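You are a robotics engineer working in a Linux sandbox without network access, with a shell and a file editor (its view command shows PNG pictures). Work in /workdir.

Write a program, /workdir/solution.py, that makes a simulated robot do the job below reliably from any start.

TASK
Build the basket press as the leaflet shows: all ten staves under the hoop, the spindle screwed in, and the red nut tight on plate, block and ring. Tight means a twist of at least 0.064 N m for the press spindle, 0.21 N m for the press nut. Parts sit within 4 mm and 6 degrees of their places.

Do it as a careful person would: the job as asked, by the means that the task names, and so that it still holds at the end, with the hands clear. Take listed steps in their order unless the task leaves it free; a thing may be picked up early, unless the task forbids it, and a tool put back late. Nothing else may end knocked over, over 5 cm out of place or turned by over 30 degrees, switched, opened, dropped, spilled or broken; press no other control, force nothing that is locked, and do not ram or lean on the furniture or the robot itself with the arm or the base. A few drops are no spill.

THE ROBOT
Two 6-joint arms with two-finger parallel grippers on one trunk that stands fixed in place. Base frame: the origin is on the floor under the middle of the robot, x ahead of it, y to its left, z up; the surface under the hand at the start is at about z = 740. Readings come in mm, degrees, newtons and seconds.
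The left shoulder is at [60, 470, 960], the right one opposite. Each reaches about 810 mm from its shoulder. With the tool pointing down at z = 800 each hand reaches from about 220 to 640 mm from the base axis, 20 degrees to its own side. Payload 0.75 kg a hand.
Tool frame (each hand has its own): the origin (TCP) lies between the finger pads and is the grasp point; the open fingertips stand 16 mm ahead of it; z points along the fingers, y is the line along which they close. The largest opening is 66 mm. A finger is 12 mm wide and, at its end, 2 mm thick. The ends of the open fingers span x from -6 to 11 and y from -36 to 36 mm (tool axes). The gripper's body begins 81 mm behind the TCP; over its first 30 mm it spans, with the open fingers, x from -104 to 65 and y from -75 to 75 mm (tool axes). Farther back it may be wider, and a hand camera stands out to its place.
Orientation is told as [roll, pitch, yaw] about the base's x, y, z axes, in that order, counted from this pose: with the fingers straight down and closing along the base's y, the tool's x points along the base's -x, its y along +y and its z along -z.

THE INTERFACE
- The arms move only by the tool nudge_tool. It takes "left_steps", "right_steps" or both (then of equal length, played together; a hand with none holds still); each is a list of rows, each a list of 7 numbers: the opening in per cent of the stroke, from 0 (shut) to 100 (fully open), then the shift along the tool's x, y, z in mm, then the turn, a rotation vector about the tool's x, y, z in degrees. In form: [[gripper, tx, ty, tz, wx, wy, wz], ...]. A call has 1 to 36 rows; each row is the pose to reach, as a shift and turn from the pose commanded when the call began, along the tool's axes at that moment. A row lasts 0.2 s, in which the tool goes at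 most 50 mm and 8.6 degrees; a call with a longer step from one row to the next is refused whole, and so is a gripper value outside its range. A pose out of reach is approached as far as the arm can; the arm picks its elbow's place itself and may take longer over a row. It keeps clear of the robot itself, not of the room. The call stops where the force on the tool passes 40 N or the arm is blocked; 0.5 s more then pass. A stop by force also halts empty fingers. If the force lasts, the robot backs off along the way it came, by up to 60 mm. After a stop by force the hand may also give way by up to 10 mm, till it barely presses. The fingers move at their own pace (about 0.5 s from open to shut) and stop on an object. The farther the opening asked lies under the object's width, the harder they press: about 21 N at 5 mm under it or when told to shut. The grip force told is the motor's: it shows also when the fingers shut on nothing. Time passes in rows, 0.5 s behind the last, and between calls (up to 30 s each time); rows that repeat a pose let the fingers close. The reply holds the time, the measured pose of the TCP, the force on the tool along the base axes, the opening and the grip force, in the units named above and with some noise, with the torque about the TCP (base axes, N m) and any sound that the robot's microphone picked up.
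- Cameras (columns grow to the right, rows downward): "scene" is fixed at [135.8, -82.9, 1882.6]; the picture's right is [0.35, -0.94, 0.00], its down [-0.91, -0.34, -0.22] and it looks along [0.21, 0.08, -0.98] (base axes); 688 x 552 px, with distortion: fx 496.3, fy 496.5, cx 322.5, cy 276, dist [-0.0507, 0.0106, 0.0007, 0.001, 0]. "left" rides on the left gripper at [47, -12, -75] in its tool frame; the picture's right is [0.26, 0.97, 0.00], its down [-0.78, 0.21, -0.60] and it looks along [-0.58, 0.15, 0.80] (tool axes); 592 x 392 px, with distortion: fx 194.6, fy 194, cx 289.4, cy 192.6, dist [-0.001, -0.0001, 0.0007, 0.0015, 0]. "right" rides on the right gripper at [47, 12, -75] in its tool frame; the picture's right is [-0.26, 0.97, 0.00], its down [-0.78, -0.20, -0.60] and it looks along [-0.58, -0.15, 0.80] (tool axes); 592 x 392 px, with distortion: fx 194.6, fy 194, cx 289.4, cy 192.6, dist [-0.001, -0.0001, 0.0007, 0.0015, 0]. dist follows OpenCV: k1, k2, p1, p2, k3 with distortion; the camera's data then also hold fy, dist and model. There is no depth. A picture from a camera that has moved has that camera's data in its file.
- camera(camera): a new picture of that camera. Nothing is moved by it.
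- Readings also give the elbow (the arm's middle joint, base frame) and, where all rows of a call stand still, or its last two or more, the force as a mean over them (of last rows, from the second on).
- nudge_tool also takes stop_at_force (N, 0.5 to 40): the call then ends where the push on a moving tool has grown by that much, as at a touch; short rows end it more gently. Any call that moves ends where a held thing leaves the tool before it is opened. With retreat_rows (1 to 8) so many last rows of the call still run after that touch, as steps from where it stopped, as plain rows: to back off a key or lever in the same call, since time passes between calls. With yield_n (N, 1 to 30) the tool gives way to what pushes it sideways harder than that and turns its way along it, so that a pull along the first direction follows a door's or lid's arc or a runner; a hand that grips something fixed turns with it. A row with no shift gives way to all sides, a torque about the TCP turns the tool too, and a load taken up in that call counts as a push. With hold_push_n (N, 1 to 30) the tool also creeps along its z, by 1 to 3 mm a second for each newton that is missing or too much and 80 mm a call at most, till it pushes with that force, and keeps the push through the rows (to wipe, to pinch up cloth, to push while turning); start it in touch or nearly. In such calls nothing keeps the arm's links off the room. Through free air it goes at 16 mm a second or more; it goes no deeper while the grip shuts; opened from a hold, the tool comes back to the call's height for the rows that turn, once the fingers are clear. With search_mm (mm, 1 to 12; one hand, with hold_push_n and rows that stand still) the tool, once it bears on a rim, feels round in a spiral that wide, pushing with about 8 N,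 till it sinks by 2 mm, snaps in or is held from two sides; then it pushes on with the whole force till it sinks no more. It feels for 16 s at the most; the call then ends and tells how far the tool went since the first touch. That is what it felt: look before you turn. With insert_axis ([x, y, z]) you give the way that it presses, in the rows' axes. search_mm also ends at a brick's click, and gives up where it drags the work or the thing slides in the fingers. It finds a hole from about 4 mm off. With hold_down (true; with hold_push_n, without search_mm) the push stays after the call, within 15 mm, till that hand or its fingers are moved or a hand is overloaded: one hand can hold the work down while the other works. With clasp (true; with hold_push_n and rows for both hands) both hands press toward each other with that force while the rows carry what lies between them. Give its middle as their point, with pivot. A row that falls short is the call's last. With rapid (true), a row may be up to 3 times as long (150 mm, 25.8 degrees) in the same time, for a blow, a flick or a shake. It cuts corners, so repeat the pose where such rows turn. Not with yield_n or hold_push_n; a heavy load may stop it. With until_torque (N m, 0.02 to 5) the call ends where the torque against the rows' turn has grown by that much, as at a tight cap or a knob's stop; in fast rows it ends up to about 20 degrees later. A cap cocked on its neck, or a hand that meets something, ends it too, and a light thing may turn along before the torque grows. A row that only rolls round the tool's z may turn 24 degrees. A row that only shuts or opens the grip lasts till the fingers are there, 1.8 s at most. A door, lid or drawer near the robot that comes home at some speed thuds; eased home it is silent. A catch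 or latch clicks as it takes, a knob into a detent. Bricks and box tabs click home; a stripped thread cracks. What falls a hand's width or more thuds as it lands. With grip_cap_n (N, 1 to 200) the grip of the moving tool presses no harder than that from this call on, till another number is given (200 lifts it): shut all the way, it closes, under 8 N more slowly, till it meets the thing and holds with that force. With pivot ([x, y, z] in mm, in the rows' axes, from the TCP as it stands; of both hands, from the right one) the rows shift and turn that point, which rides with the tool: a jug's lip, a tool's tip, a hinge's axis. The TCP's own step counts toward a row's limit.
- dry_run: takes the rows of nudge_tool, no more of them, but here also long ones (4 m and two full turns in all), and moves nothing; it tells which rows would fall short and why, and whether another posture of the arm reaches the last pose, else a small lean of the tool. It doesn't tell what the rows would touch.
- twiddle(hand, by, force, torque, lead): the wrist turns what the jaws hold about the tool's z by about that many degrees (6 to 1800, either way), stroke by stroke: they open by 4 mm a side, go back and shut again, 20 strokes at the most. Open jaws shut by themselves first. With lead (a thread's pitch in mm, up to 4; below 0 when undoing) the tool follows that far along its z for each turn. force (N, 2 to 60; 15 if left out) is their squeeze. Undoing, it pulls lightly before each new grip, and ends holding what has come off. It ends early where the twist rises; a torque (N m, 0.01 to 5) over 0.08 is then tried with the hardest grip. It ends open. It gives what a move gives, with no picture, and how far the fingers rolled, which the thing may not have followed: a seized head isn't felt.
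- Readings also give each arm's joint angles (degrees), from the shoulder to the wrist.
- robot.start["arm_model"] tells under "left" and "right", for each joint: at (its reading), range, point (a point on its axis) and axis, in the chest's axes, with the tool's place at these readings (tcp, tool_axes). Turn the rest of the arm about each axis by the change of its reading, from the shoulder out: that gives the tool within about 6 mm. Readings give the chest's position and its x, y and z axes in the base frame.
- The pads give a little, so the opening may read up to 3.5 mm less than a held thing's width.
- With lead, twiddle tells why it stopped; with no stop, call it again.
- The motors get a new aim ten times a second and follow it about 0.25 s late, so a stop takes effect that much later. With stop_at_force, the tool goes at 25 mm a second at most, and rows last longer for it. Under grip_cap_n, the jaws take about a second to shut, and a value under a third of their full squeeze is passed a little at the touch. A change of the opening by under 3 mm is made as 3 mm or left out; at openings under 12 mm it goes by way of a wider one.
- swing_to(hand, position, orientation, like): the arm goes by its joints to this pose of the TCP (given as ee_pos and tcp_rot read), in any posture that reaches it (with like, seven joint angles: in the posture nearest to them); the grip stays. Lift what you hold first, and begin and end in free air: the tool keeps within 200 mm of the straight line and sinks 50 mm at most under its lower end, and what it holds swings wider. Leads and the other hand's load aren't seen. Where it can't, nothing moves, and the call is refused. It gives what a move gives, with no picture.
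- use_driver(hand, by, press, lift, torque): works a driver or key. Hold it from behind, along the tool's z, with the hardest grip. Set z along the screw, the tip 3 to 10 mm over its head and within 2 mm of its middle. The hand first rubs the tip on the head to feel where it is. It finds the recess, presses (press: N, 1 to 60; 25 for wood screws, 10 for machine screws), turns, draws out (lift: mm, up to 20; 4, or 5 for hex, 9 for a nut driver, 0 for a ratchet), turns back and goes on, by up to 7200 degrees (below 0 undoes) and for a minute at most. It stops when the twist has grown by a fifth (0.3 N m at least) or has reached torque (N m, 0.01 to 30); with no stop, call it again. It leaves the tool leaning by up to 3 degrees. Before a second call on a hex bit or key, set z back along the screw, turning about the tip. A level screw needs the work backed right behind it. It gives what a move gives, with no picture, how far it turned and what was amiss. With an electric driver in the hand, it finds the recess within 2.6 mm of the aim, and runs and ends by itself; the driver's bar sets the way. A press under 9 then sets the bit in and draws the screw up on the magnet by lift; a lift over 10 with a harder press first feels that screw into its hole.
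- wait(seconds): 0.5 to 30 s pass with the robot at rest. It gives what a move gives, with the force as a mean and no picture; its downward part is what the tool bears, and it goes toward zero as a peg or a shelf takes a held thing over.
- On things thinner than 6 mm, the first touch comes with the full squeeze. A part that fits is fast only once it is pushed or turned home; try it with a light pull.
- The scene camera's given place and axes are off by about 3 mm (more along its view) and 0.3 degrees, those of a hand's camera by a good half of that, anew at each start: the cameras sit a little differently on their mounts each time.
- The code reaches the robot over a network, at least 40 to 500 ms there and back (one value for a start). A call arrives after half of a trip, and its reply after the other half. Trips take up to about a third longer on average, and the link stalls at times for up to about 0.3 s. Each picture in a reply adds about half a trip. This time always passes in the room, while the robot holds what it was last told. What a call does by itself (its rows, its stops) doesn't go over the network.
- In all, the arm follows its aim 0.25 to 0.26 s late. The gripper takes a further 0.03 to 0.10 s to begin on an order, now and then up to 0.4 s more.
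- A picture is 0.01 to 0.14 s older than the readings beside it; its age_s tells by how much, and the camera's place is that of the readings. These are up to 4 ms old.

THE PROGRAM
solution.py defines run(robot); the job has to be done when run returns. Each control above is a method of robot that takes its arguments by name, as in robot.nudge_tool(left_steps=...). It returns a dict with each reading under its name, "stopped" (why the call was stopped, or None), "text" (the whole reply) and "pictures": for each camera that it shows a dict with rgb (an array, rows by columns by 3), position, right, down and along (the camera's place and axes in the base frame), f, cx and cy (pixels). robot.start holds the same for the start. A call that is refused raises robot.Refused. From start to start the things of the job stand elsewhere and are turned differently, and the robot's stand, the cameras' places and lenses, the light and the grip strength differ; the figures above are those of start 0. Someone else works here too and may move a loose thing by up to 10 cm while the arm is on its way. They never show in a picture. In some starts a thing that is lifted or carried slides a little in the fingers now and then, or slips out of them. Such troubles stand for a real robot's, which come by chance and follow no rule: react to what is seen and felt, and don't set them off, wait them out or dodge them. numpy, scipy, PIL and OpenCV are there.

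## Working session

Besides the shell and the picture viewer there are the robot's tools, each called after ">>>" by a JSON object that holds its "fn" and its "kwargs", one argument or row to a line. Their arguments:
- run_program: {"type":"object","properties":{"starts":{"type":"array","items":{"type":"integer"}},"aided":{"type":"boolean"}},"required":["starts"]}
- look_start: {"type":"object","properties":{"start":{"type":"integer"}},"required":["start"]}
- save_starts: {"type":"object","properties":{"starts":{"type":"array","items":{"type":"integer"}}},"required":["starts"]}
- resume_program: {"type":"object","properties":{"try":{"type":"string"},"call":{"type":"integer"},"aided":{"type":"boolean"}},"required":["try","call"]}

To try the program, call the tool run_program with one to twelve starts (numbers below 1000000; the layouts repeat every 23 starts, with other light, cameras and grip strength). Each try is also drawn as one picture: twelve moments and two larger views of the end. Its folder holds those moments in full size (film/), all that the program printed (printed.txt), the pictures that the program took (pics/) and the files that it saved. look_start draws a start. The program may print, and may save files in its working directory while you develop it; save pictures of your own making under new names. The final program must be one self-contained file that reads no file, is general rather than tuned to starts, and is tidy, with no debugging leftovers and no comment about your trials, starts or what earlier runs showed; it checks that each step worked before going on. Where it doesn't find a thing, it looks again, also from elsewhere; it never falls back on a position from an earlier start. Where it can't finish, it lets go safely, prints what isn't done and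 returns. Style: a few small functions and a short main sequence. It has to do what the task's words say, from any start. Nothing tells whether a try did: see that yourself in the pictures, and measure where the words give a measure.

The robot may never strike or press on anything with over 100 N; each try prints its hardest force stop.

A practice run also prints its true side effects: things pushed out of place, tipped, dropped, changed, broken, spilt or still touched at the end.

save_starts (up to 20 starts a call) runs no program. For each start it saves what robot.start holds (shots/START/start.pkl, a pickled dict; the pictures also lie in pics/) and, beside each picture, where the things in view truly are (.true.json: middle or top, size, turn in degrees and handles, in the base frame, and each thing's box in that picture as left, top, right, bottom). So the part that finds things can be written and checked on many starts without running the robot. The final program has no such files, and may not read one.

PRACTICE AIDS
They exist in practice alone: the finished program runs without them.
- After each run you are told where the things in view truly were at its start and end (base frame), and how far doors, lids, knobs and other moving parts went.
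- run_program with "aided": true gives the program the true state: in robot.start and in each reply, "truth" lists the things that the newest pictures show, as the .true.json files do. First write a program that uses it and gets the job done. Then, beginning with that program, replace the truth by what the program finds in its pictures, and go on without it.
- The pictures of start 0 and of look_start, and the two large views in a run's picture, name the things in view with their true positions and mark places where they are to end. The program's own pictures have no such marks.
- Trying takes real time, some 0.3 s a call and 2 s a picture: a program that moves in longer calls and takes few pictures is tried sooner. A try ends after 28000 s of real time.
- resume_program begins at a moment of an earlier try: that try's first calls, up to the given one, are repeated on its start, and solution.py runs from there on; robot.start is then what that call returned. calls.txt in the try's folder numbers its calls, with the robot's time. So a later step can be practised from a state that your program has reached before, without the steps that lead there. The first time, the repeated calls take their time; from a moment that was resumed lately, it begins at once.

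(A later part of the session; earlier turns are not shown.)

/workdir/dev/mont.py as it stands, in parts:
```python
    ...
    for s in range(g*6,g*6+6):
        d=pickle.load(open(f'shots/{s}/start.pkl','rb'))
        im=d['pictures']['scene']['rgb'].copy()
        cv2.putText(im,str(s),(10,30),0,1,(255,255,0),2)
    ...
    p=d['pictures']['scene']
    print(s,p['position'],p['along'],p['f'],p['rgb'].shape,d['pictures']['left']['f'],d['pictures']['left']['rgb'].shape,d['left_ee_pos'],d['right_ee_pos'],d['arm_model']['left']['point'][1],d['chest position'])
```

View /workdir/runs/004_start0/film.png

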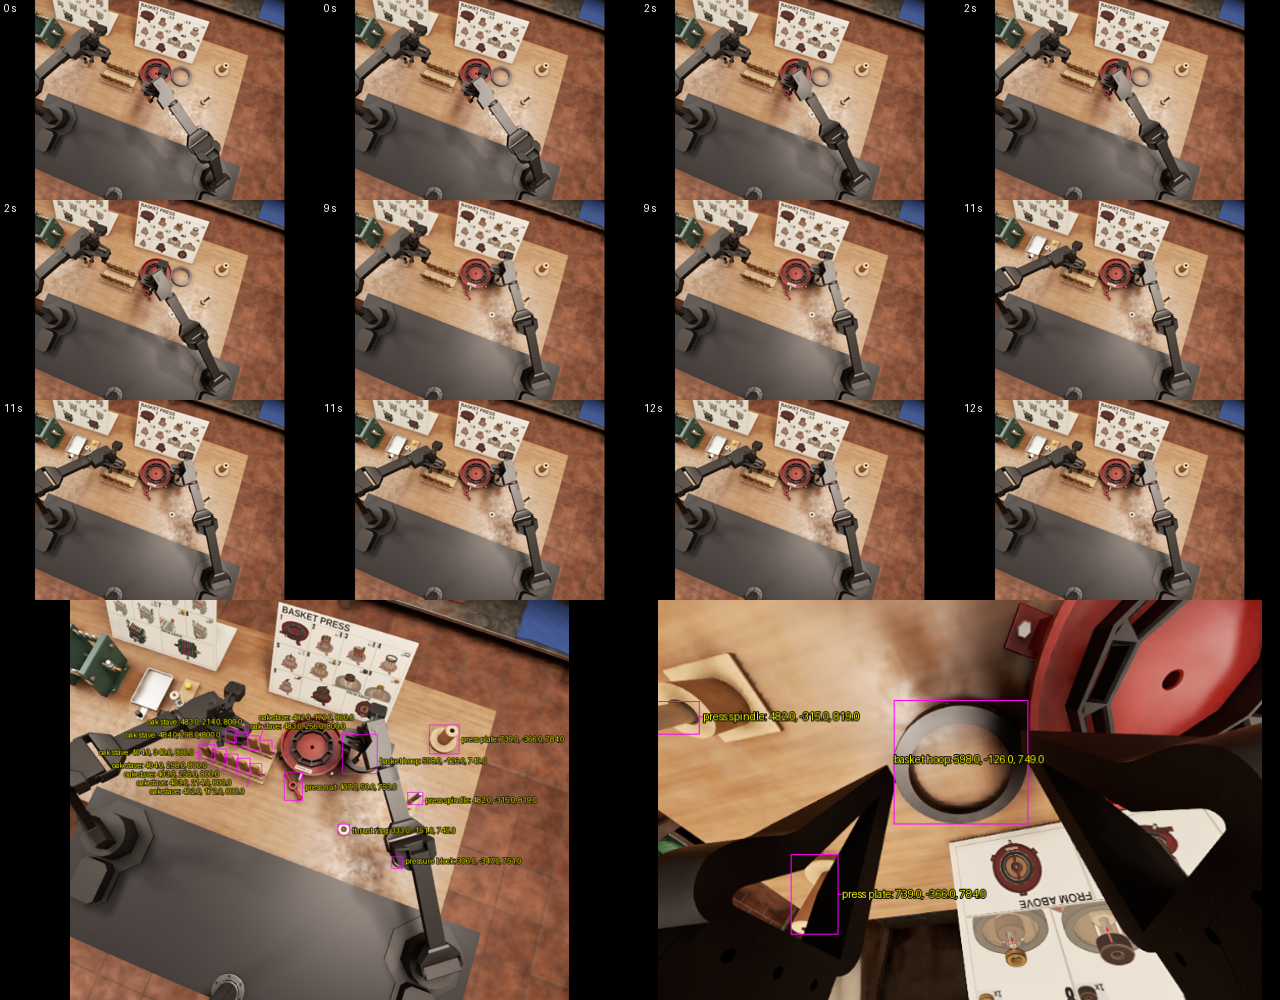

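```bash
cd /workdir; cat > dev/basepos.py <<'E'
import pickle,numpy as np,cv2,json
from PIL import Image
def proj(p,P):
    R=np.array([p['right'],p['down'],p['along']]);q=(P-p['position'])@R.T
    x=q[...,0]/q[...,2];y=q[...,1]/q[...,2];k1,k2,p1,p2,k3=p['dist'];r=x*x+y*y;f=1+k1*r+k2*r*r
    return np.stack([p['f']*(x*f+2*p1*x*y+p2*(r+2*x*x))+p['cx'],p['fy']*(y*f+p1*(r+2*y*y)+2*p2*x*y)+p['cy']],-1)
tiles=[]
for s in range(24):
    s2=s
    d=pickle.load(open(f'shots/{s}/start.pkl','rb'));p=d['pictures']['scene']
    X,Y=np.meshgrid(np.arange(800,300,-1.5),np.arange(300,-350,-1.5),indexing='ij')
    uv=proj(p,np.stack([X,Y,0*X+785],-1)).astype(np.float32)
    im=cv2.remap(p['rgb'],uv[...,0],uv[...,1],cv2.INTER_LINEAR)
    f=im.astype(float)+5;red=((f[...,0]>2.0*f[...,1])&(f[...,2]>0.75*f[...,1])).astype(np.float32)
    k=np.zeros((141,141),np.float32);cv2.circle(k,(70,70),70,-1,-1);cv2.circle(k,(70,70),66,1,-1);cv2.circle(k,(70,70),50,0,-1)
    sc=cv2.filter2D(red,-1,k);i,j=np.unravel_index(sc.argmax(),sc.shape)
    x,y=X[i,j],Y[i,j];print(s,x,y,'dL',round(np.hypot(x-60,y-470)),'dR',round(np.hypot(x-60,y+470)))
    cv2.circle(im,(int(j),int(i)),66,(0,255,0),1);cv2.putText(im,str(s),(5,25),0,.8,(255,255,0),2);tiles.append(im[:, :][::1])
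Image.fromarray(np.vstack([np.hstack(tiles[i:i+6]) for i in range(0,24,6)])).resize((1950,1002)).save('view/a.png')
E
python3 dev/basepos.py; python3 -c "
from PIL import Image
import numpy as np
a=[Image.open(f'runs/004_start0/pics/{n}.png').resize((1184,784),Image.LANCZOS) for n in ['012_right','014_left']]
Image.fromarray(np.vstack(a)).save('view/b.png')"
```

```text
0 549.5 45.0 dL 648 dR 711
1 542.0 28.5 dL 654 dR 693
2 548.0 46.5 dL 646 dR 711
3 549.5 45.0 dL 648 dR 711
4 558.5 94.5 dL 624 dR 753
5 597.5 -3.0 dL 716 dR 712
6 560.0 48.0 dL 654 dR 720
7 551.0 39.0 dL 653 dR 707
8 560.0 -42.0 dL 716 dR 658
9 545.0 37.5 dL 650 dR 702
10 548.0 112.5 dL 605 dR 760
11 557.0 -58.5 dL 725 dR 645
12 551.0 -12.0 dL 688 dR 671
13 549.5 48.0 dL 646 dR 713
14 552.5 51.0 dL 647 dR 717
15 554.0 -60.0 dL 725 dR 642
16 603.5 -25.5 dL 735 dR 702
17 554.0 100.5 dL 617 dR 755
18 557.0 10.5 dL 677 dR 691
19 561.5 49.5 dL 654 dR 722
20 546.5 87.0 dL 619 dR 740
21 566.0 -151.5 dL 801 dR 598
22 548.0 24.0 dL 661 dR 694
23 560.0 22.5 dL 671 dR 702
```

View /workdir/view/a.png

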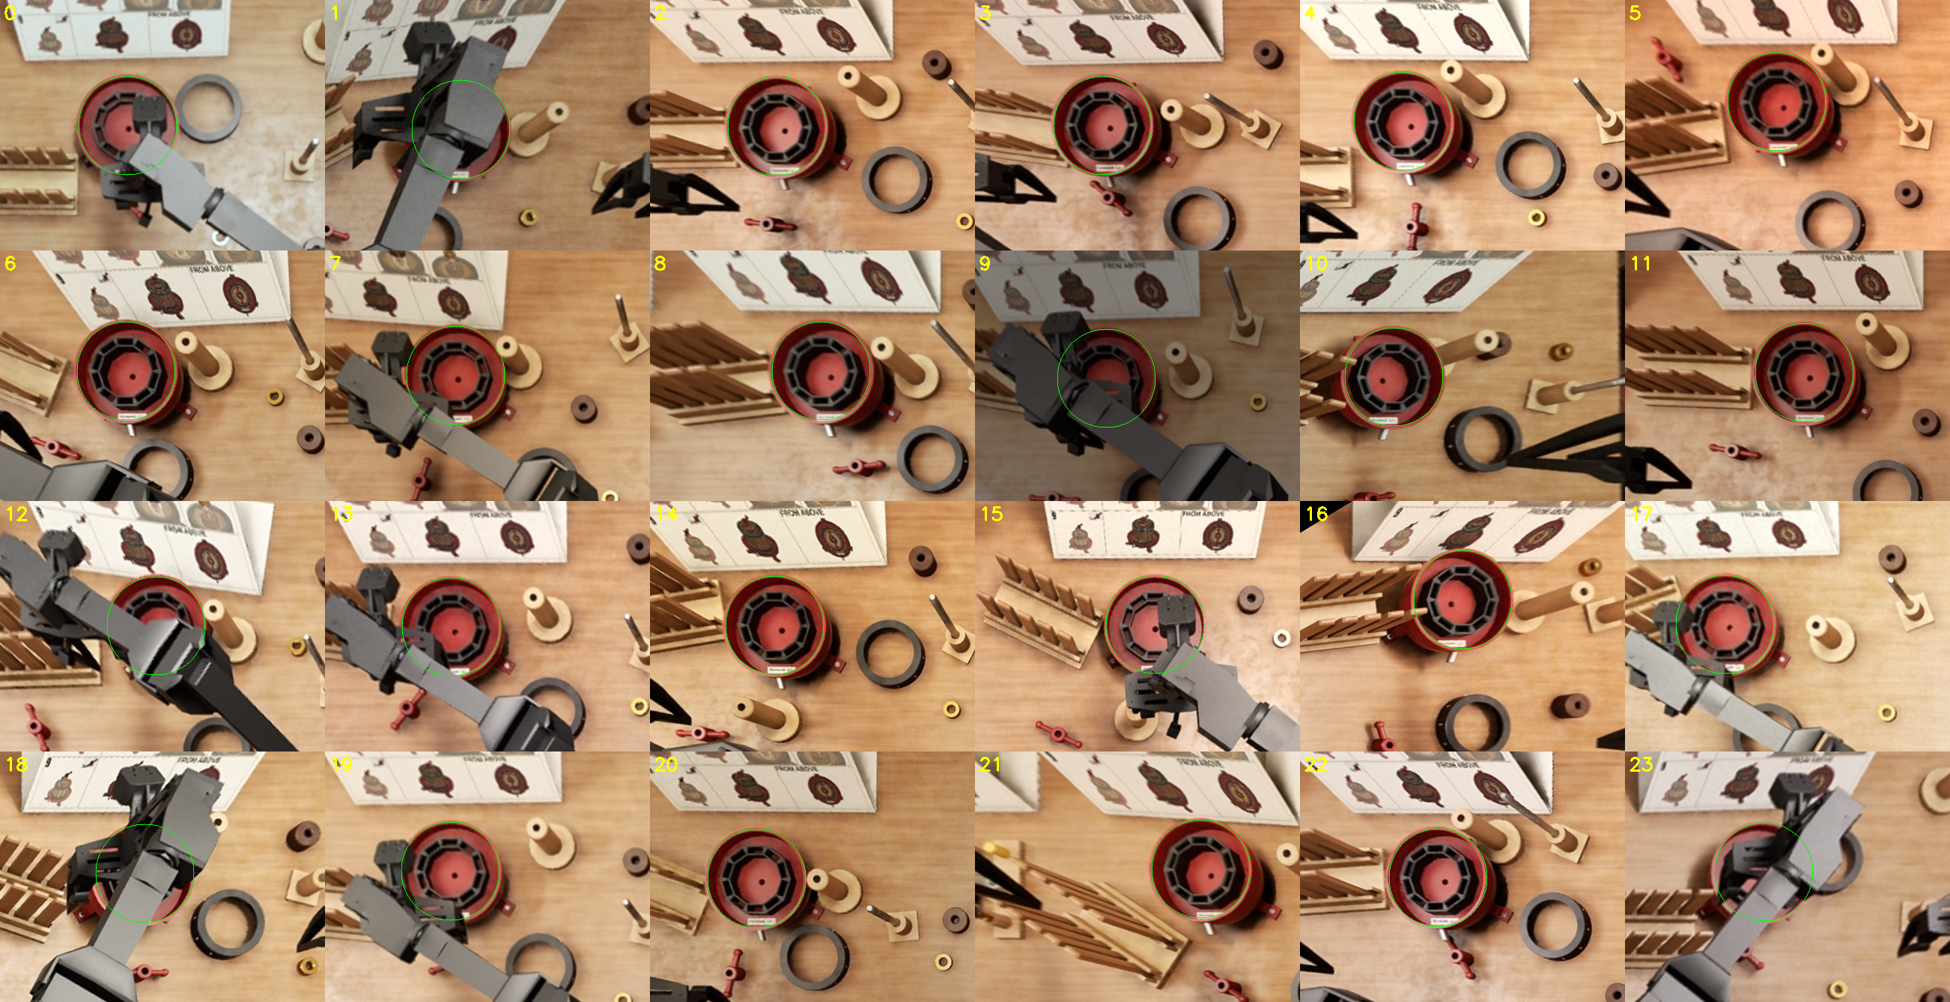

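View /workdir/view/b.png

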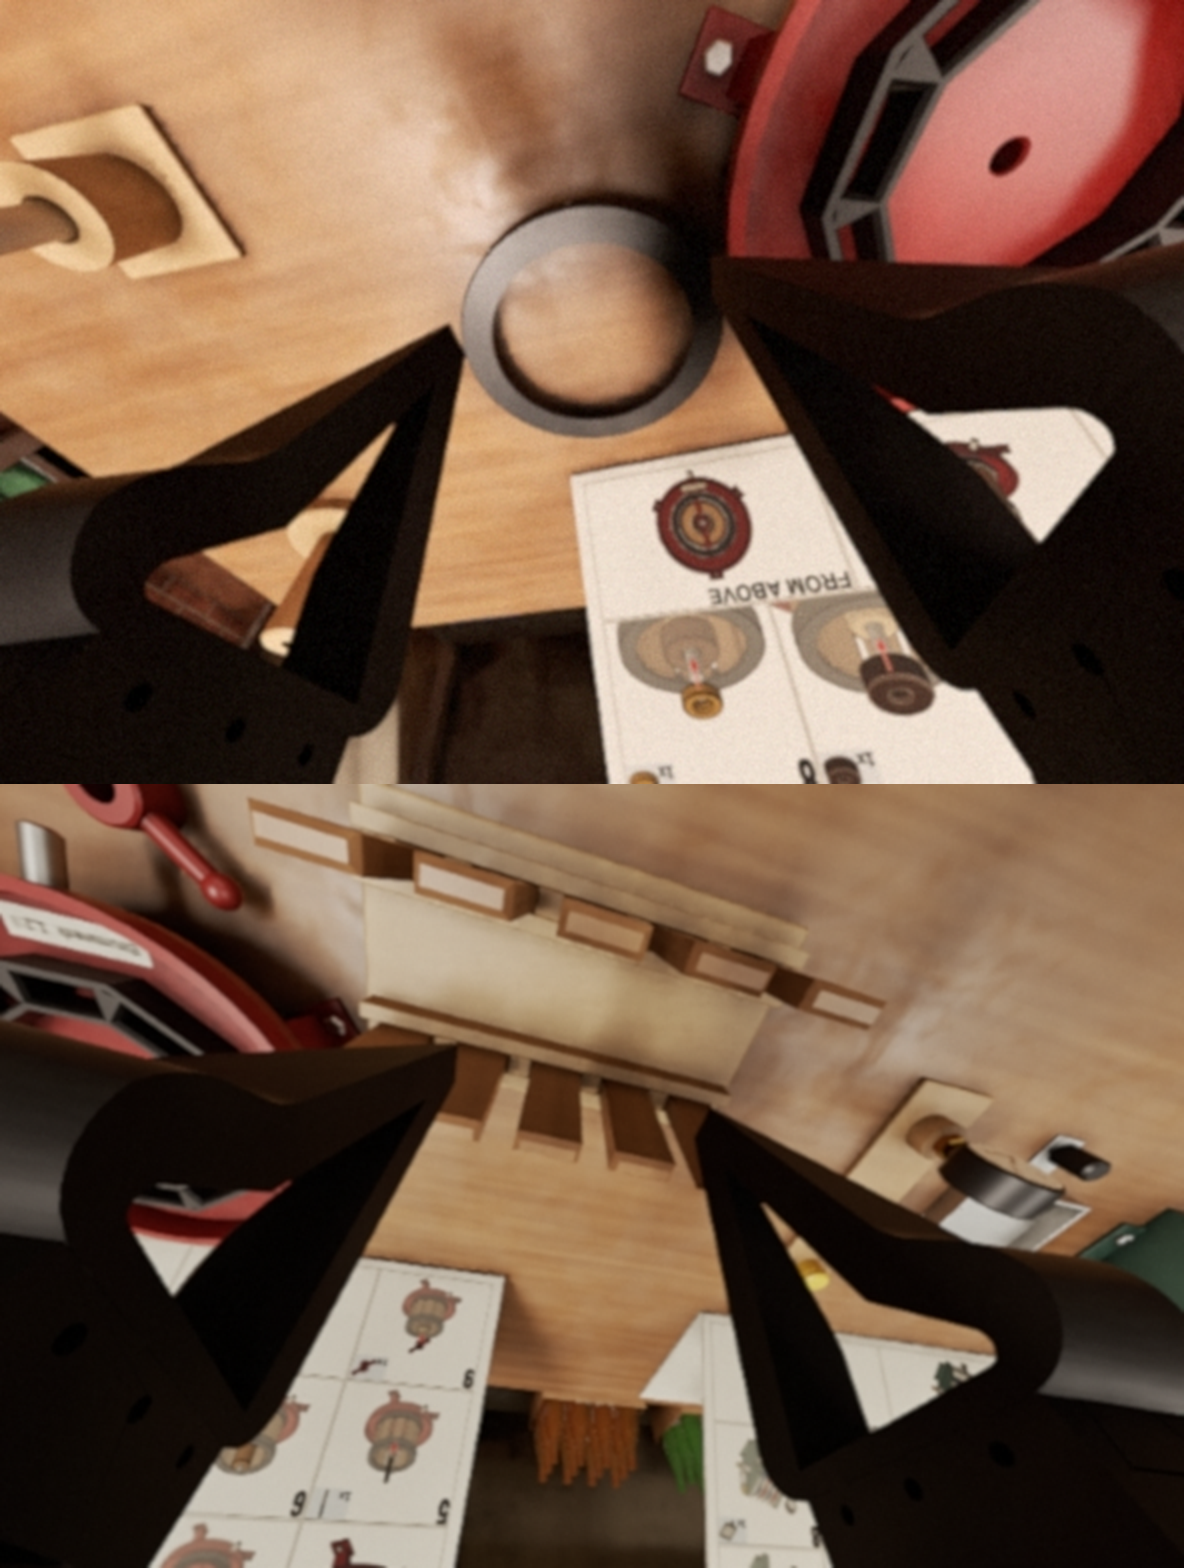

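```bash
cd /workdir; cat > dev/kin.py <<'E'
import numpy as np
from scipy.spatial.transform import Rotation as Rot
D=np.diag([-1.,1,-1])
def rv(v): return Rot.from_rotvec(v).as_matrix()
def rx(a): return rv([a,0,0])
def ry(a): return rv([0,a,0])
def rz(a): return rv([0,0,a])
def pose(R,p):
    T=np.eye(4);T[:3,:3]=R;T[:3,3]=p;return T
def inv(T): return pose(T[:3,:3].T,-T[:3,:3].T@T[:3,3])
def rpy(r): return Rot.from_euler('xyz',r,degrees=True).as_matrix()@D
def to_rpy(R): return Rot.from_matrix(R@D).as_euler('xyz',degrees=True)
def read(r,h): return pose(rpy(r[h+'_tcp_rot']),r[h+'_ee_pos'])
def joints(r,h): return np.radians(np.delete(r[h+'_joint angles'],2))
def tool(az,tilt,roll=0):
    "tool leaning by tilt from straight down toward azimuth az (deg)"
    a,t,r=np.radians([az,tilt,roll])
    return rz(a)@ry(-t)@D@rz(r)
def campose(p):
    R=np.array([p['right'],p['down'],p['along']]).T;u,_,v=np.linalg.svd(R)
    return pose(u@v,p['position'])
E
cat > dev/t1.py <<'E'
import sys;sys.path.insert(0,'dev')
from kin import *
import pickle
d=pickle.load(open('shots/0/start.pkl','rb'))
for h in ['left','right']:
    m=d['arm_model'][h];P=np.array(m['point']);A=np.array(m['axis']);q=np.radians(m['at'])
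    T=pose(np.array(m['tool_axes']).T,m['tcp'])
    P=P.copy();A=A.copy()
    # unwind to zero
    for j in range(7):
        if j==2: continue
        R=rv(-A[j]/np.linalg.norm(A[j])*q[j]);c=P[j].copy()
        P[j+1:]=(P[j+1:]-c)@R.T+c;A[j+1:]=A[j+1:]@R.T;T=pose(R@T[:3,:3],R@(T[:3,3]-c)+c)
    np.set_printoptions(suppress=True,precision=3)
    print(h);print(P);print(A);print(T)
    print(inv(read(d,h))@campose(d['pictures'][h]))
for s in range(1,5):
    d=pickle.load(open(f'shots/{s}/start.pkl','rb'));p=d['pictures']['left']
    print((inv(read(d,'left'))@campose(p))[:3].ravel(),p['cx'],p['cy'],p['fy'],p['dist'])
E
python3 dev/t1.py
```

```text
left
[[ 60.    470.    -48.   ]
 [ 60.    470.      0.   ]
 [ 60.    470.      0.   ]
 [119.501 469.957 300.005]
 [119.487 470.001 500.069]
 [119.475 469.977 600.012]
 [119.416 470.064 704.823]]
[[ 0.  0. -1.]
 [-0.  1.  0.]
 [ 0.  0.  0.]
 [-0.  1.  0.]
 [-0. -0. -1.]
 [ 0.  1. -0.]
 [ 0. -0. -1.]]
[[  1.      0.001  -0.001 119.344]
 [ -0.001   1.      0.    469.995]
 [  0.001  -0.      1.    799.832]
 [  0.      0.      0.      1.   ]]
[[  0.257  -0.775  -0.577  46.998]
 [  0.966   0.207   0.152 -11.526]
 [  0.002  -0.597   0.802 -75.035]
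 [  0.      0.      0.      1.   ]]
right
[[  60.    -470.     -48.1  ]
 [  60.    -470.       0.   ]
 [  60.    -470.       0.   ]
 [ 119.568 -469.994  300.049]
 [ 119.555 -470.005  499.994]
 [ 119.603 -469.983  600.002]
 [ 119.652 -470.002  704.718]]
[[ 0.  0.  1.]
 [ 0.  1.  0.]
 [ 0.  0.  0.]
 [ 0.  1. -0.]
 [-0. -0.  1.]
 [ 0.  1. -0.]
 [-0.  0.  1.]]
[[   1.      -0.001   -0.001  119.561]
 [   0.001    1.       0.    -469.989]
 [   0.001   -0.       1.     799.731]
 [   0.       0.       0.       1.   ]]
[[ -0.255  -0.775  -0.578  46.619]
 [  0.967  -0.204  -0.152  11.894]
 [ -0.     -0.598   0.802 -74.989]
 [  0.      0.      0.      1.   ]]
[  0.255  -0.776  -0.577  47.525   0.967   0.205   0.153 -12.06   -0.
  -0.597   0.803 -74.73 ] 289.4 192.6 194.0 [-0.001 -0.     0.001  0.002  0.   ]
[  0.257  -0.775  -0.578  46.162   0.966   0.207   0.152 -12.186   0.002
  -0.597   0.802 -75.049] 289.4 192.6 194.0 [-0.001 -0.     0.001  0.002  0.   ]
[  0.256  -0.776  -0.577  47.385   0.967   0.206   0.153 -13.138   0.
  -0.596   0.803 -75.111] 289.4 192.6 194.0 [-0.001 -0.     0.001  0.002  0.   ]
[  0.256  -0.776  -0.577  46.221   0.967   0.205   0.152 -12.538   0.
  -0.597   0.802 -75.185] 289.4 192.6 194.0 [-0.001 -0.     0.001  0.002  0.   ]
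```

```bash
cd /workdir; cat >> dev/kin.py <<'E'

SH={'left':np.array([60.,470,960]),'right':np.array([60.,-470,960])}
SG={'left':np.array([-1.,1,1,-1,1,-1]),'right':np.ones(6)}
LO=np.radians([-175,-104,2,-175,-105,-175]);HI=np.radians([175,70,178,175,126,175])
UP=np.array([59.55,0,300]);FORE=300.;HAND=199.75
def qof(r,h): return joints(r,h)*SG[h]
def frames(h,q):
    T=pose(rz(q[0]),SH[h]);out=[T]
    for R,p in ((ry(q[1]),[0,0,0]),(ry(q[2]),UP),(rz(q[3]),[0,0,200]),(ry(q[4]),[0,0,100]),(rz(q[5]),[0,0,105])):
        T=T@pose(R,p);out.append(T)
    out.append(T@pose(np.eye(3),[0,0,HAND-105]))
    return out
def fk(h,q): return frames(h,q)[-1]
def ik(h,T,near=None):
    w=T[:3,3]-HAND*T[:3,2]-SH[h];d=np.linalg.norm(w);L=np.linalg.norm(UP);b=np.arctan2(UP[0],UP[2])
    c=(d*d-L*L-FORE**2)/(2*L*FORE)
    if abs(c)>1: return None
    e=np.arccos(c);q1=np.arctan2(w[1],w[0]);q3=e+b
    q2=np.arctan2(np.hypot(w[0],w[1]),w[2])-np.arctan2(FORE*np.sin(e),L+FORE*np.cos(e))-b
    M=(rz(q1)@ry(q2+q3)).T@T[:3,:3];sols=[]
    for s in (1,-1):
        q5=s*np.arccos(np.clip(M[2,2],-1,1));q4=np.arctan2(s*M[1,2],s*M[0,2]);q6=np.arctan2(s*M[2,1],-s*M[2,0])
        q=np.array([q1,q2,q3,q4,q5,q6])
        if (q>LO).all() and (q<HI).all(): sols.append(q)
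    if not sols: return None
    if near is None: return min(sols,key=lambda q:abs(q[3]))
    return min(sols,key=lambda q:np.abs(q-near).sum())
E
cat > dev/rob.py <<'E'
import pickle,time
from kin import *
class Rob:
    def __init__(s,robot):
        s.robot=robot;s.r=robot.start;s.log=[('start',{},robot.start)]
        s.cmd={h:read(s.r,h) for h in SH};s.g={h:100 for h in SH}
    def call(s,name,**k):
        t=time.time();r=getattr(s.robot,name)(**k);s.log.append((name,k,r))
        if 'left_ee_pos' in r and name!='dry_run': s.r=r
        s.dt=time.time()-t
        return r
    def swing(s,h,T):
        q=ik(h,T,qof(s.r,h))
        if q is None: print('unreachable');return None
        like=np.insert(np.degrees(q*SG[h]),2,0)
        try: r=s.call('swing_to',hand=h,position=T[:3,3].tolist(),orientation=to_rpy(T[:3,:3]).tolist(),like=like.tolist())
        except s.robot.Refused as e: print('refused',e);return None
        s.cmd[h]=T;s.show(h,'swing');return r
    def rows(s,h,Ts,g=None,**k):
        if g is not None: s.g[h]=g
        rows=[]
        for T in Ts:
            d=inv(s.cmd[h])@T;rows.append([s.g[h],*d[:3,3].tolist(),*Rot.from_matrix(d[:3,:3]).as_rotvec(degrees=True).tolist()])
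        r=s.call('nudge_tool',**{h+'_steps':rows},**k);s.cmd[h]=Ts[-1];return r
    def line(s,h,T,step=30,g=None,hold=0,**k):
        A=s.cmd[h];w=Rot.from_matrix(A[:3,:3].T@T[:3,:3]).as_rotvec();d=T[:3,3]-A[:3,3]
        n=int(max(1,np.ceil(np.linalg.norm(d)/step),np.ceil(np.degrees(np.linalg.norm(w))/8)))
        r=s.rows(h,[pose(A[:3,:3]@rv(w*i/n),A[:3,3]+d*i/n) for i in range(1,n+1)]+[T]*hold,g,**k);s.show(h,'line');return r
    def show(s,h,tag):
        qc=ik(h,s.cmd[h],qof(s.r,h));e=None if qc is None else np.degrees(qof(s.r,h)-qc).round(2)
        print(tag,h,s.r['time'],'err',(np.array(s.r[h+'_ee_pos'])-s.cmd[h][:3,3]).round(1),'dq',e,'q',np.degrees(qof(s.r,h)).round(),'F',s.r[h+'_contact_force'],s.r['stopped'],round(s.dt,1))
    def pic(s,c): return s.call('camera',camera=c)['pictures'][c]
    def save(s): pickle.dump(s.log,open('log.pkl','wb'))
E
cat > solution.py <<'E'
import sys;sys.path.insert(0,'/workdir/dev')
from rob import *
np.set_printoptions(suppress=True,linewidth=200)
def aim(target,az,tilt,dist,roll=0,lead=12):
    R=tool(az,tilt,roll);a=np.radians(lead)
    cam=np.array(target)-dist*(R@np.array([-np.sin(a),0,np.cos(a)]))
    return pose(R,cam-R@np.array([47,0,-75]))
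def run(robot):
    b=Rob(robot);B=[550,45,785]
    r=b.swing('right',pose(tool(0,0),[330,-250,1000]));print(r['text'])
    b.pic('scene')
    for az,tilt,dist,roll in [(-40,20,200,0),(-40,45,200,0),(-20,35,190,0),(-70,35,190,0),(-40,10,180,0),(-40,60,220,0),(-40,30,170,30),(-40,30,170,-30),(-40,30,250,0),(-90,50,250,0),(0,50,250,0),(-40,30,200,90),(-40,30,200,-90)]:
        if b.swing('left',aim(B,az,tilt,dist,roll)): b.pic('left')
    b.swing('left',pose(tool(0,0),[330,250,1000]))
    for az,tilt,dist,roll in [(45,35,220,0),(45,50,200,0),(20,45,220,0),(70,45,220,0),(45,65,220,0),(45,45,190,40),(45,45,190,-40)]:
        if b.swing('right',aim(B,az,tilt,dist,roll)): b.pic('right')
    b.swing('right',pose(tool(0,0),[330,-250,1000]))
    if b.swing('left',aim([790,110,940],-15,55,170,0)): b.pic('left')
    b.pic('scene')
    b.save()
E
```

```text
(no output)
```

>>> {"fn": "run_program", "kwargs": {
  "starts": [0]
}}

```text
start 0: the program ran to its end; ended at 56 s after 43 calls; force stops 0; side effects: none; picture: runs/005_start0/film.png
truly, at the start (base frame, mm): oak stave middle [404.0, 340.0, 800.0], turned -91.0 degrees; oak stave middle [404.0, 298.0, 800.0], turned -91.0 degrees; oak stave middle [403.0, 256.0, 800.0], turned -91.0 degrees; oak stave middle [403.0, 214.0, 800.0], turned -91.0 degrees; oak stave middle [402.0, 172.0, 800.0], turned -91.0 degrees; oak stave middle [484.0, 340.0, 800.0], turned -91.0 degrees; oak stave middle [484.0, 298.0, 800.0], turned -91.0 degrees; oak stave middle [483.0, 256.0, 800.0], turned -91.0 degrees; oak stave middle [483.0, 214.0, 800.0], turned -91.0 degrees; oak stave middle [482.0, 172.0, 800.0], turned -91.0 degrees; basket hoop middle [598.0, -126.0, 749.0], turned -75.0 degrees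; press plate middle [739.0, -366.0, 784.0], turned -80.0 degrees; pressure block middle [306.0, -347.0, 751.0], turned -99.0 degrees; thrust ring middle [333.0, -151.0, 745.0], turned -152.0 degrees; press spindle middle [482.0, -315.0, 819.0], turned -93.0 degrees; press nut middle [407.0, 50.0, 753.0], turned 139.0 degrees
truly, at the end (base frame, mm): oak stave middle [378.0, 265.0, 800.0], turned -98.0 degrees; oak stave middle [376.0, 223.0, 800.0], turned -98.0 degrees; oak stave middle [362.0, 182.0, 800.0], turned -98.0 degrees; oak stave middle [470.0, 336.0, 800.0], turned -99.0 degrees; oak stave middle [464.0, 295.0, 800.0], turned -98.0 degrees; oak stave middle [458.0, 253.0, 800.0], turned -98.0 degrees; oak stave middle [447.0, 212.0, 800.0], turned -98.0 degrees; oak stave middle [442.0, 171.0, 800.0], turned -98.0 degrees; basket hoop middle [598.0, -126.0, 749.0], turned -75.0 degrees; press plate middle [739.0, -366.0, 784.0], turned -80.0 degrees; pressure block middle [306.0, -347.0, 751.0], turned -99.0 degrees; thrust ring middle [333.0, -151.0, 745.0], turned -152.0 degrees; press spindle middle [482.0, -315.0, 819.0], turned -93.0 degrees; press nut middle [407.0, 50.0, 753.0], turned 139.0 degrees; stave holder middle [418.0, 259.0, 754.0], turned -98.0 degrees; spindle holder middle [482.0, -315.0, 760.0], turned -93.0 degrees
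.  43.  58.] F [-4.7, 2.5, 0.2] None 1.4
unreachable
swing left 13.6 err [ -1.    2.7 -15.1] dq [ 0.21  1.56 -0.3   0.34  0.67  0.36] q [-42.  28. 119.  -3. -25.   3.] F [3.9, -3.0, -1.5] None 1.8
swing left 16.1 err [-3.   4.  -9.4] dq [-0.06  0.34  1.1   0.7  -0.36 -0.72] q [-42.  39.  75.   2.  37.  26.] F [-2.9, 2.9, 0.0] None 1.8
swing left 18.1 err [-4.2  1.5 -9.3] dq [-0.17  0.49  0.51  0.06  0.2   0.41] q [-41.  39.  74.   0.  38. -30.] F [-3.0, 2.2, 0.9] None 1.0
swing left 19.8 err [  0.3   1.6 -19.6] dq [ 0.12  2.12 -0.25 -0.04  0.22 -0.35] q [-41.  27.  86.   1.  40.  -2.] F [2.6, -4.3, -0.9] None 0.9
swing left 22.4 err [-4.   2.5 -9.9] dq [ 0.03  0.24  1.27  0.39 -0.6   0.06] q [-16.  41.  77. -56.  61. 102.] F [-4.3, 1.3, 0.6] None 1.2
swing left 26.0 err [ -1.9   2.9 -20.7] dq [-0.03  2.14  0.03 -0.26 -0.01  0.34] q [ -64.   36.   88. -119.  -52.   78.] F [1.6, -2.5, -2.0] None 1.6
swing left 29.8 err [ -5.3   3.1 -25.7] dq [-0.12  2.    0.85 -0.06 -0.37 -0.22] q [-42.  35.  81.   2.  37.  87.] F [0.6, -0.8, -1.3] None 1.8
swing left 33.4 err [ -5.2   2.5 -23.2] dq [-0.19  1.94  0.47  0.09  0.08 -0.07] q [-41.  35.  81.   1.  37. -91.] F [1.2, -1.6, -1.3] None 1.7
swing left 35.6 err [ 0.9 -1.9 -9.1] dq [-0.13  1.45 -0.02 -0.   -0.23 -0.33] q [-39.   0. 103.  -0.  78. -40.] F [3.6, -2.6, -0.5] None 1.1
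swing right 37.3 err [ -4.3  -4.4 -11.1] dq [-0.06  0.29  1.1   0.08  0.27  0.08] q [47. 38. 71. -2. 37.  3.] F [-3.1, -4.0, 0.0] None 1.1
swing right 39.2 err [ -2.1  -5.5 -24.5] dq [-0.16  2.13  0.12  0.15  0.25 -0.17] q [ 47.  38.  90. -19.   5.  20.] F [3.2, 3.2, -2.0] None 1.0
swing right 41.1 err [ -3.2  -3.6 -10.9] dq [-0.04  0.33  1.14  0.49 -0.51 -0.57] q [ 58.  40.  77. -47.  36.  70.] F [-0.5, -3.9, 1.3] None 1.0
swing right 44.1 err [ -2.1  -1.4 -18.7] dq [ 0.11  1.64  0.19  0.14  0.33 -0.58] q [  36.   40.   78. -133.  -33.  112.] F [2.7, 3.0, -1.3] None 1.4
swing right 48.1 err [ -2.2  -4.3 -20.6] dq [-0.31  1.94  0.06 -1.14  0.16  1.01] q [ 47.  38. 108.   4. -28.  -2.] F [2.5, 1.7, -3.6] None 2.3
swing right 50.3 err [ -4.1  -2.7 -10.4] dq [ 0.11  0.34  1.01 -0.56 -0.3   0.65] q [47. 39. 82. -4. 15. 46.] F [-2.9, -2.9, -0.1] None 1.0
swing right 52.6 err [ -2.4  -4.4 -10.1] dq [-0.2   0.48  0.63  0.84  0.26 -0.93] q [ 47.  39.  81.  -6.  16. -32.] F [-3.3, -3.2, 0.8] None 1.1
swing right 55.1 err [ 1.1  1.5 -8.2] dq [ 0.13  1.25  0.18 -0.1  -0.43 -0.47] q [ 39.   0. 103.  -0.  78.  39.] F [3.0, 2.5, -1.1] None 1.3
unreachable
```

```bash
cd /workdir; cat > dev/sheet.py <<'E'
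import sys,glob,numpy as np,cv2
from PIL import Image
def sheet(ims,out,cols=3,scale=1,labels=None):
    ims=[np.ascontiguousarray(i) for i in ims]
    if scale!=1: ims=[cv2.resize(i,None,fx=scale,fy=scale,interpolation=cv2.INTER_CUBIC if scale>1 else cv2.INTER_AREA) for i in ims]
    H=max(i.shape[0] for i in ims);W=max(i.shape[1] for i in ims);rows=-(-len(ims)//cols)
    S=np.zeros((rows*H,cols*W,3),np.uint8)
    for k,i in enumerate(ims):
        i=i.copy()
        if labels: cv2.putText(i,str(labels[k]),(4,16),0,.55,(0,255,0),2)
        S[k//cols*H:k//cols*H+i.shape[0],k%cols*W:k%cols*W+i.shape[1]]=i
    Image.fromarray(S).save(out)
if __name__=='__main__':
    fs=sys.argv[3:]
    sheet([np.array(Image.open(f).convert('RGB')) for f in fs],'view/a.png',int(sys.argv[1]),float(sys.argv[2]),[f.split('/')[-1][:-4] for f in fs])
E
head -c 2500 runs/005_start0/printed.txt; python3 dev/sheet.py 4 0.8 $(ls runs/005_start0/pics/*{left,right}.png | grep -v 000_)
```

```text
swing right 2.0 err [-0.5  1.  -8.3] dq [ 0.23  1.35 -0.02  0.    0.17  0.33] q [ 39.   0. 103.   0.  78.  40.] F [2.9, 2.0, 0.2] None 1.1
time: 2.0
left_ee_pos: [410.4, 292.8, 1068.2]
left_tcp_rot: [0.3, 0.7, 0.0]
left_contact_force: [0.1, -1.0, 0.5]
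left_wrist_torque: [0.03, -0.03, 0.02]
left_gripper_width: 66.0
left_finger_force: 0.1
left_joint angles: [26.8, 7.1, 0.0, 79.6, 0.1, 94.2, 26.7]
left_elbow: [146.0, 427.0, 1250.0]
right_ee_pos: [329.5, -249.0, 991.7]
right_tcp_rot: [-1.0, 1.1, -0.2]
right_contact_force: [2.9, 2.0, 0.2]
right_wrist_torque: [-0.04, 0.1, 0.02]
right_gripper_width: 66.0
right_finger_force: 0.1
right_joint angles: [39.4, 0.4, 0.0, 102.7, 0.0, 78.4, 39.5]
right_elbow: [108.2, -431.0, 1260.2]
chest position: [0.1, 0.1, 960.1]
chest axes: [[1.0, 0.0, 0.0], [0.0, 1.0, 0.0], [0.0, 0.0, 1.0]]
swing left 4.0 err [ -5.3   2.2 -10.1] dq [-0.18  0.51  0.71 -0.04  0.68 -0.23] q [-41.  44.  57.   0.  61.  -2.] F [-3.6, 2.9, 0.6] None 1.1
swing left 6.4 err [ -2.    3.4 -19.7] dq [ 0.13  1.93 -0.23 -1.    0.71  1.25] q [-41.  29. 101.   7.   8.  -8.] F [2.9, -2.4, -1.9] None 1.4
swing left 8.3 err [-3.4  3.8 -9.9] dq [ 0.22  0.37  0.94 -0.96 -0.26  1.03] q [-48.  35.  81.  26.  36. -45.] F [-3.2, 3.9, 0.6] None 1.0
swing left 10.9 err [-3.8  2.4 -9.2] dq [-0.08  0.38  0.78  0.25  0.02 -0.01] q [-32.  38.  77. -32.  43.  58.] F [-4.7, 2.5, 0.2] None 1.4
unreachable
swing left 13.6 err [ -1.    2.7 -15.1] dq [ 0.21  1.56 -0.3   0.34  0.67  0.36] q [-42.  28. 119.  -3. -25.   3.] F [3.9, -3.0, -1.5] None 1.8
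swing left 16.1 err [-3.   4.  -9.4] dq [-0.06  0.34  1.1   0.7  -0.36 -0.72] q [-42.  39.  75.   2.  37.  26.] F [-2.9, 2.9, 0.0] None 1.8
swing left 18.1 err [-4.2  1.5 -9.3] dq [-0.17  0.49  0.51  0.06  0.2   0.41] q [-41.  39.  74.   0.  38. -30.] F [-3.0, 2.2, 0.9] None 1.0
swing left 19.8 err [  0.3   1.6 -19.6] dq [ 0.12  2.12 -0.25 -0.04  0.22 -0.35] q [-41.  27.  86.   1.  40.  -2.] F [2.6, -4.3, -0.9] None 0.9
swing left 22.4 err [-4.   2.5 -9.9] dq [ 0.03  0.24  1.27  0.39 -0.6   0.06] q [-16.  41.  77. -56.  61. 102.] F [-4.3, 1.3, 0.6] None 1.2
swing left 26.0 err [ -1.9   2.9 -20.7] dq [-0.03  2.14  0.03 -0.26 -0.01  0.34] q [ -64.   36.   88. -119.  -52.   78.] F [1.6, -2.5, -2.0] None 1.6
swing left 29.8 err [ -5.3   3.1 -25.7] dq [-0.12  2.    0.85 -0.06 -0.37 -0.22] q [-42.  35.  81.   2.  37.  87.] F [0.6, -0.8, -1.3] None 1.8
swing left 33.4 err [ -5.2   2.5 -23.2] dq [-0.19  1.94  0.47  0.09  0.08 -0.07] q [-41.  35.  81
```

View /workdir/view/a.png

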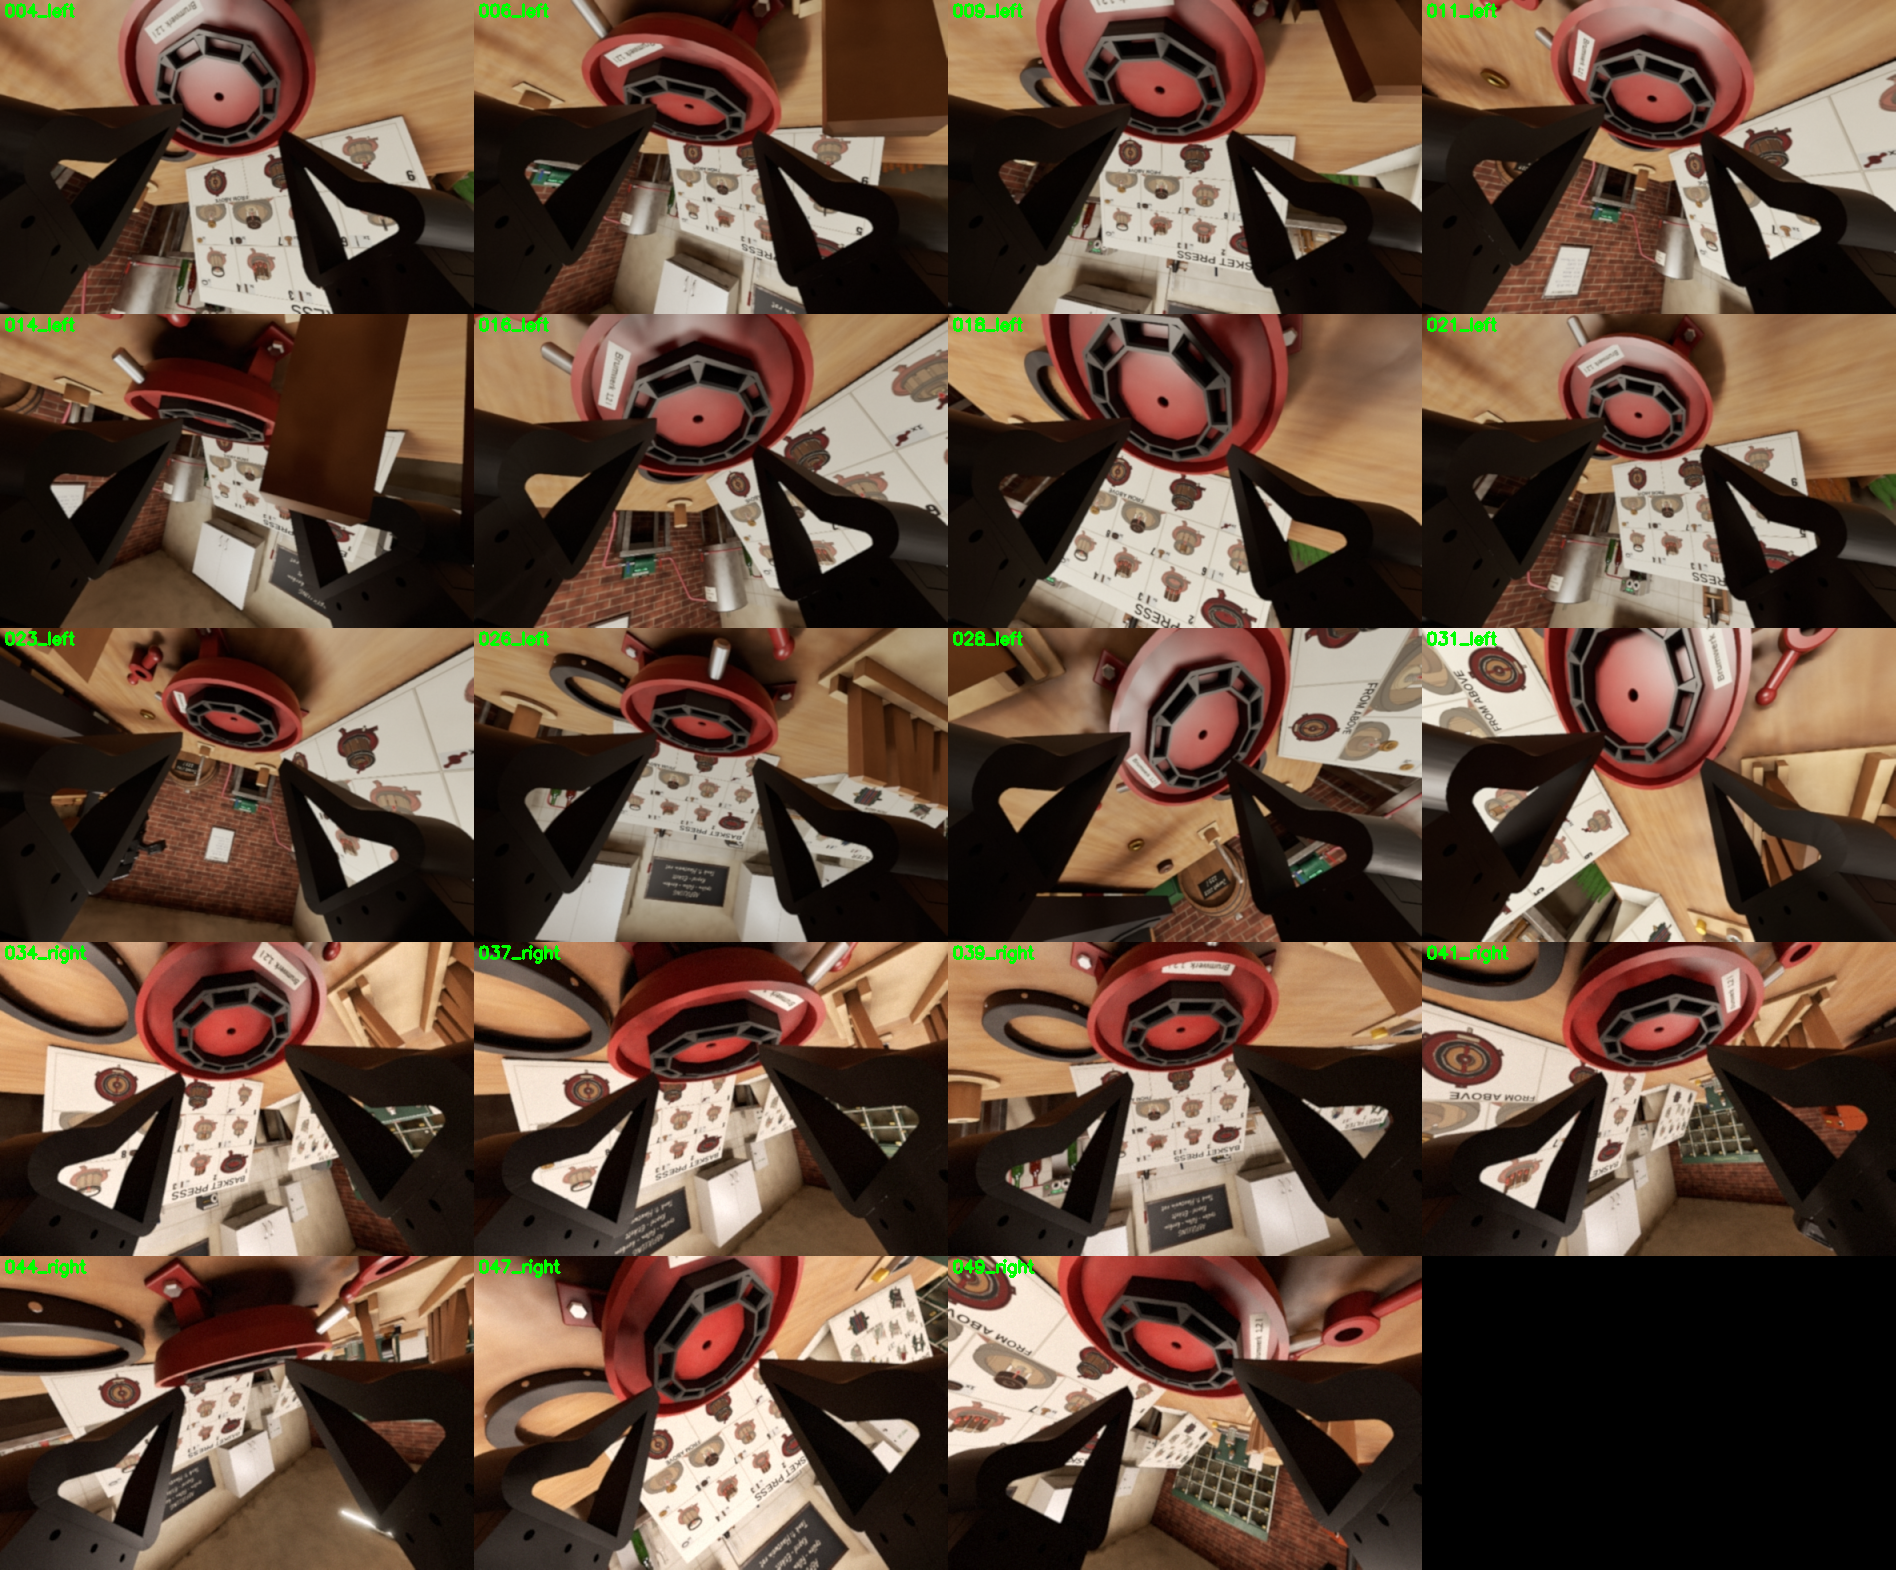

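```bash
cd /workdir; python3 -c "
from PIL import Image
import numpy as np
def g(n,box,s):
    a=np.array(Image.open(f'runs/005_start0/pics/{n}.png').crop(box).resize(((box[2]-box[0])*s,(box[3]-box[1])*s),Image.BICUBIC))/255.
    return (a**0.6*255).astype(np.uint8)
Image.fromarray(np.vstack([g('018_left',(130,0,430,200),5),g('004_left',(130,0,430,200),5)])).save('view/a.png')"
```

```text
(no output)
```

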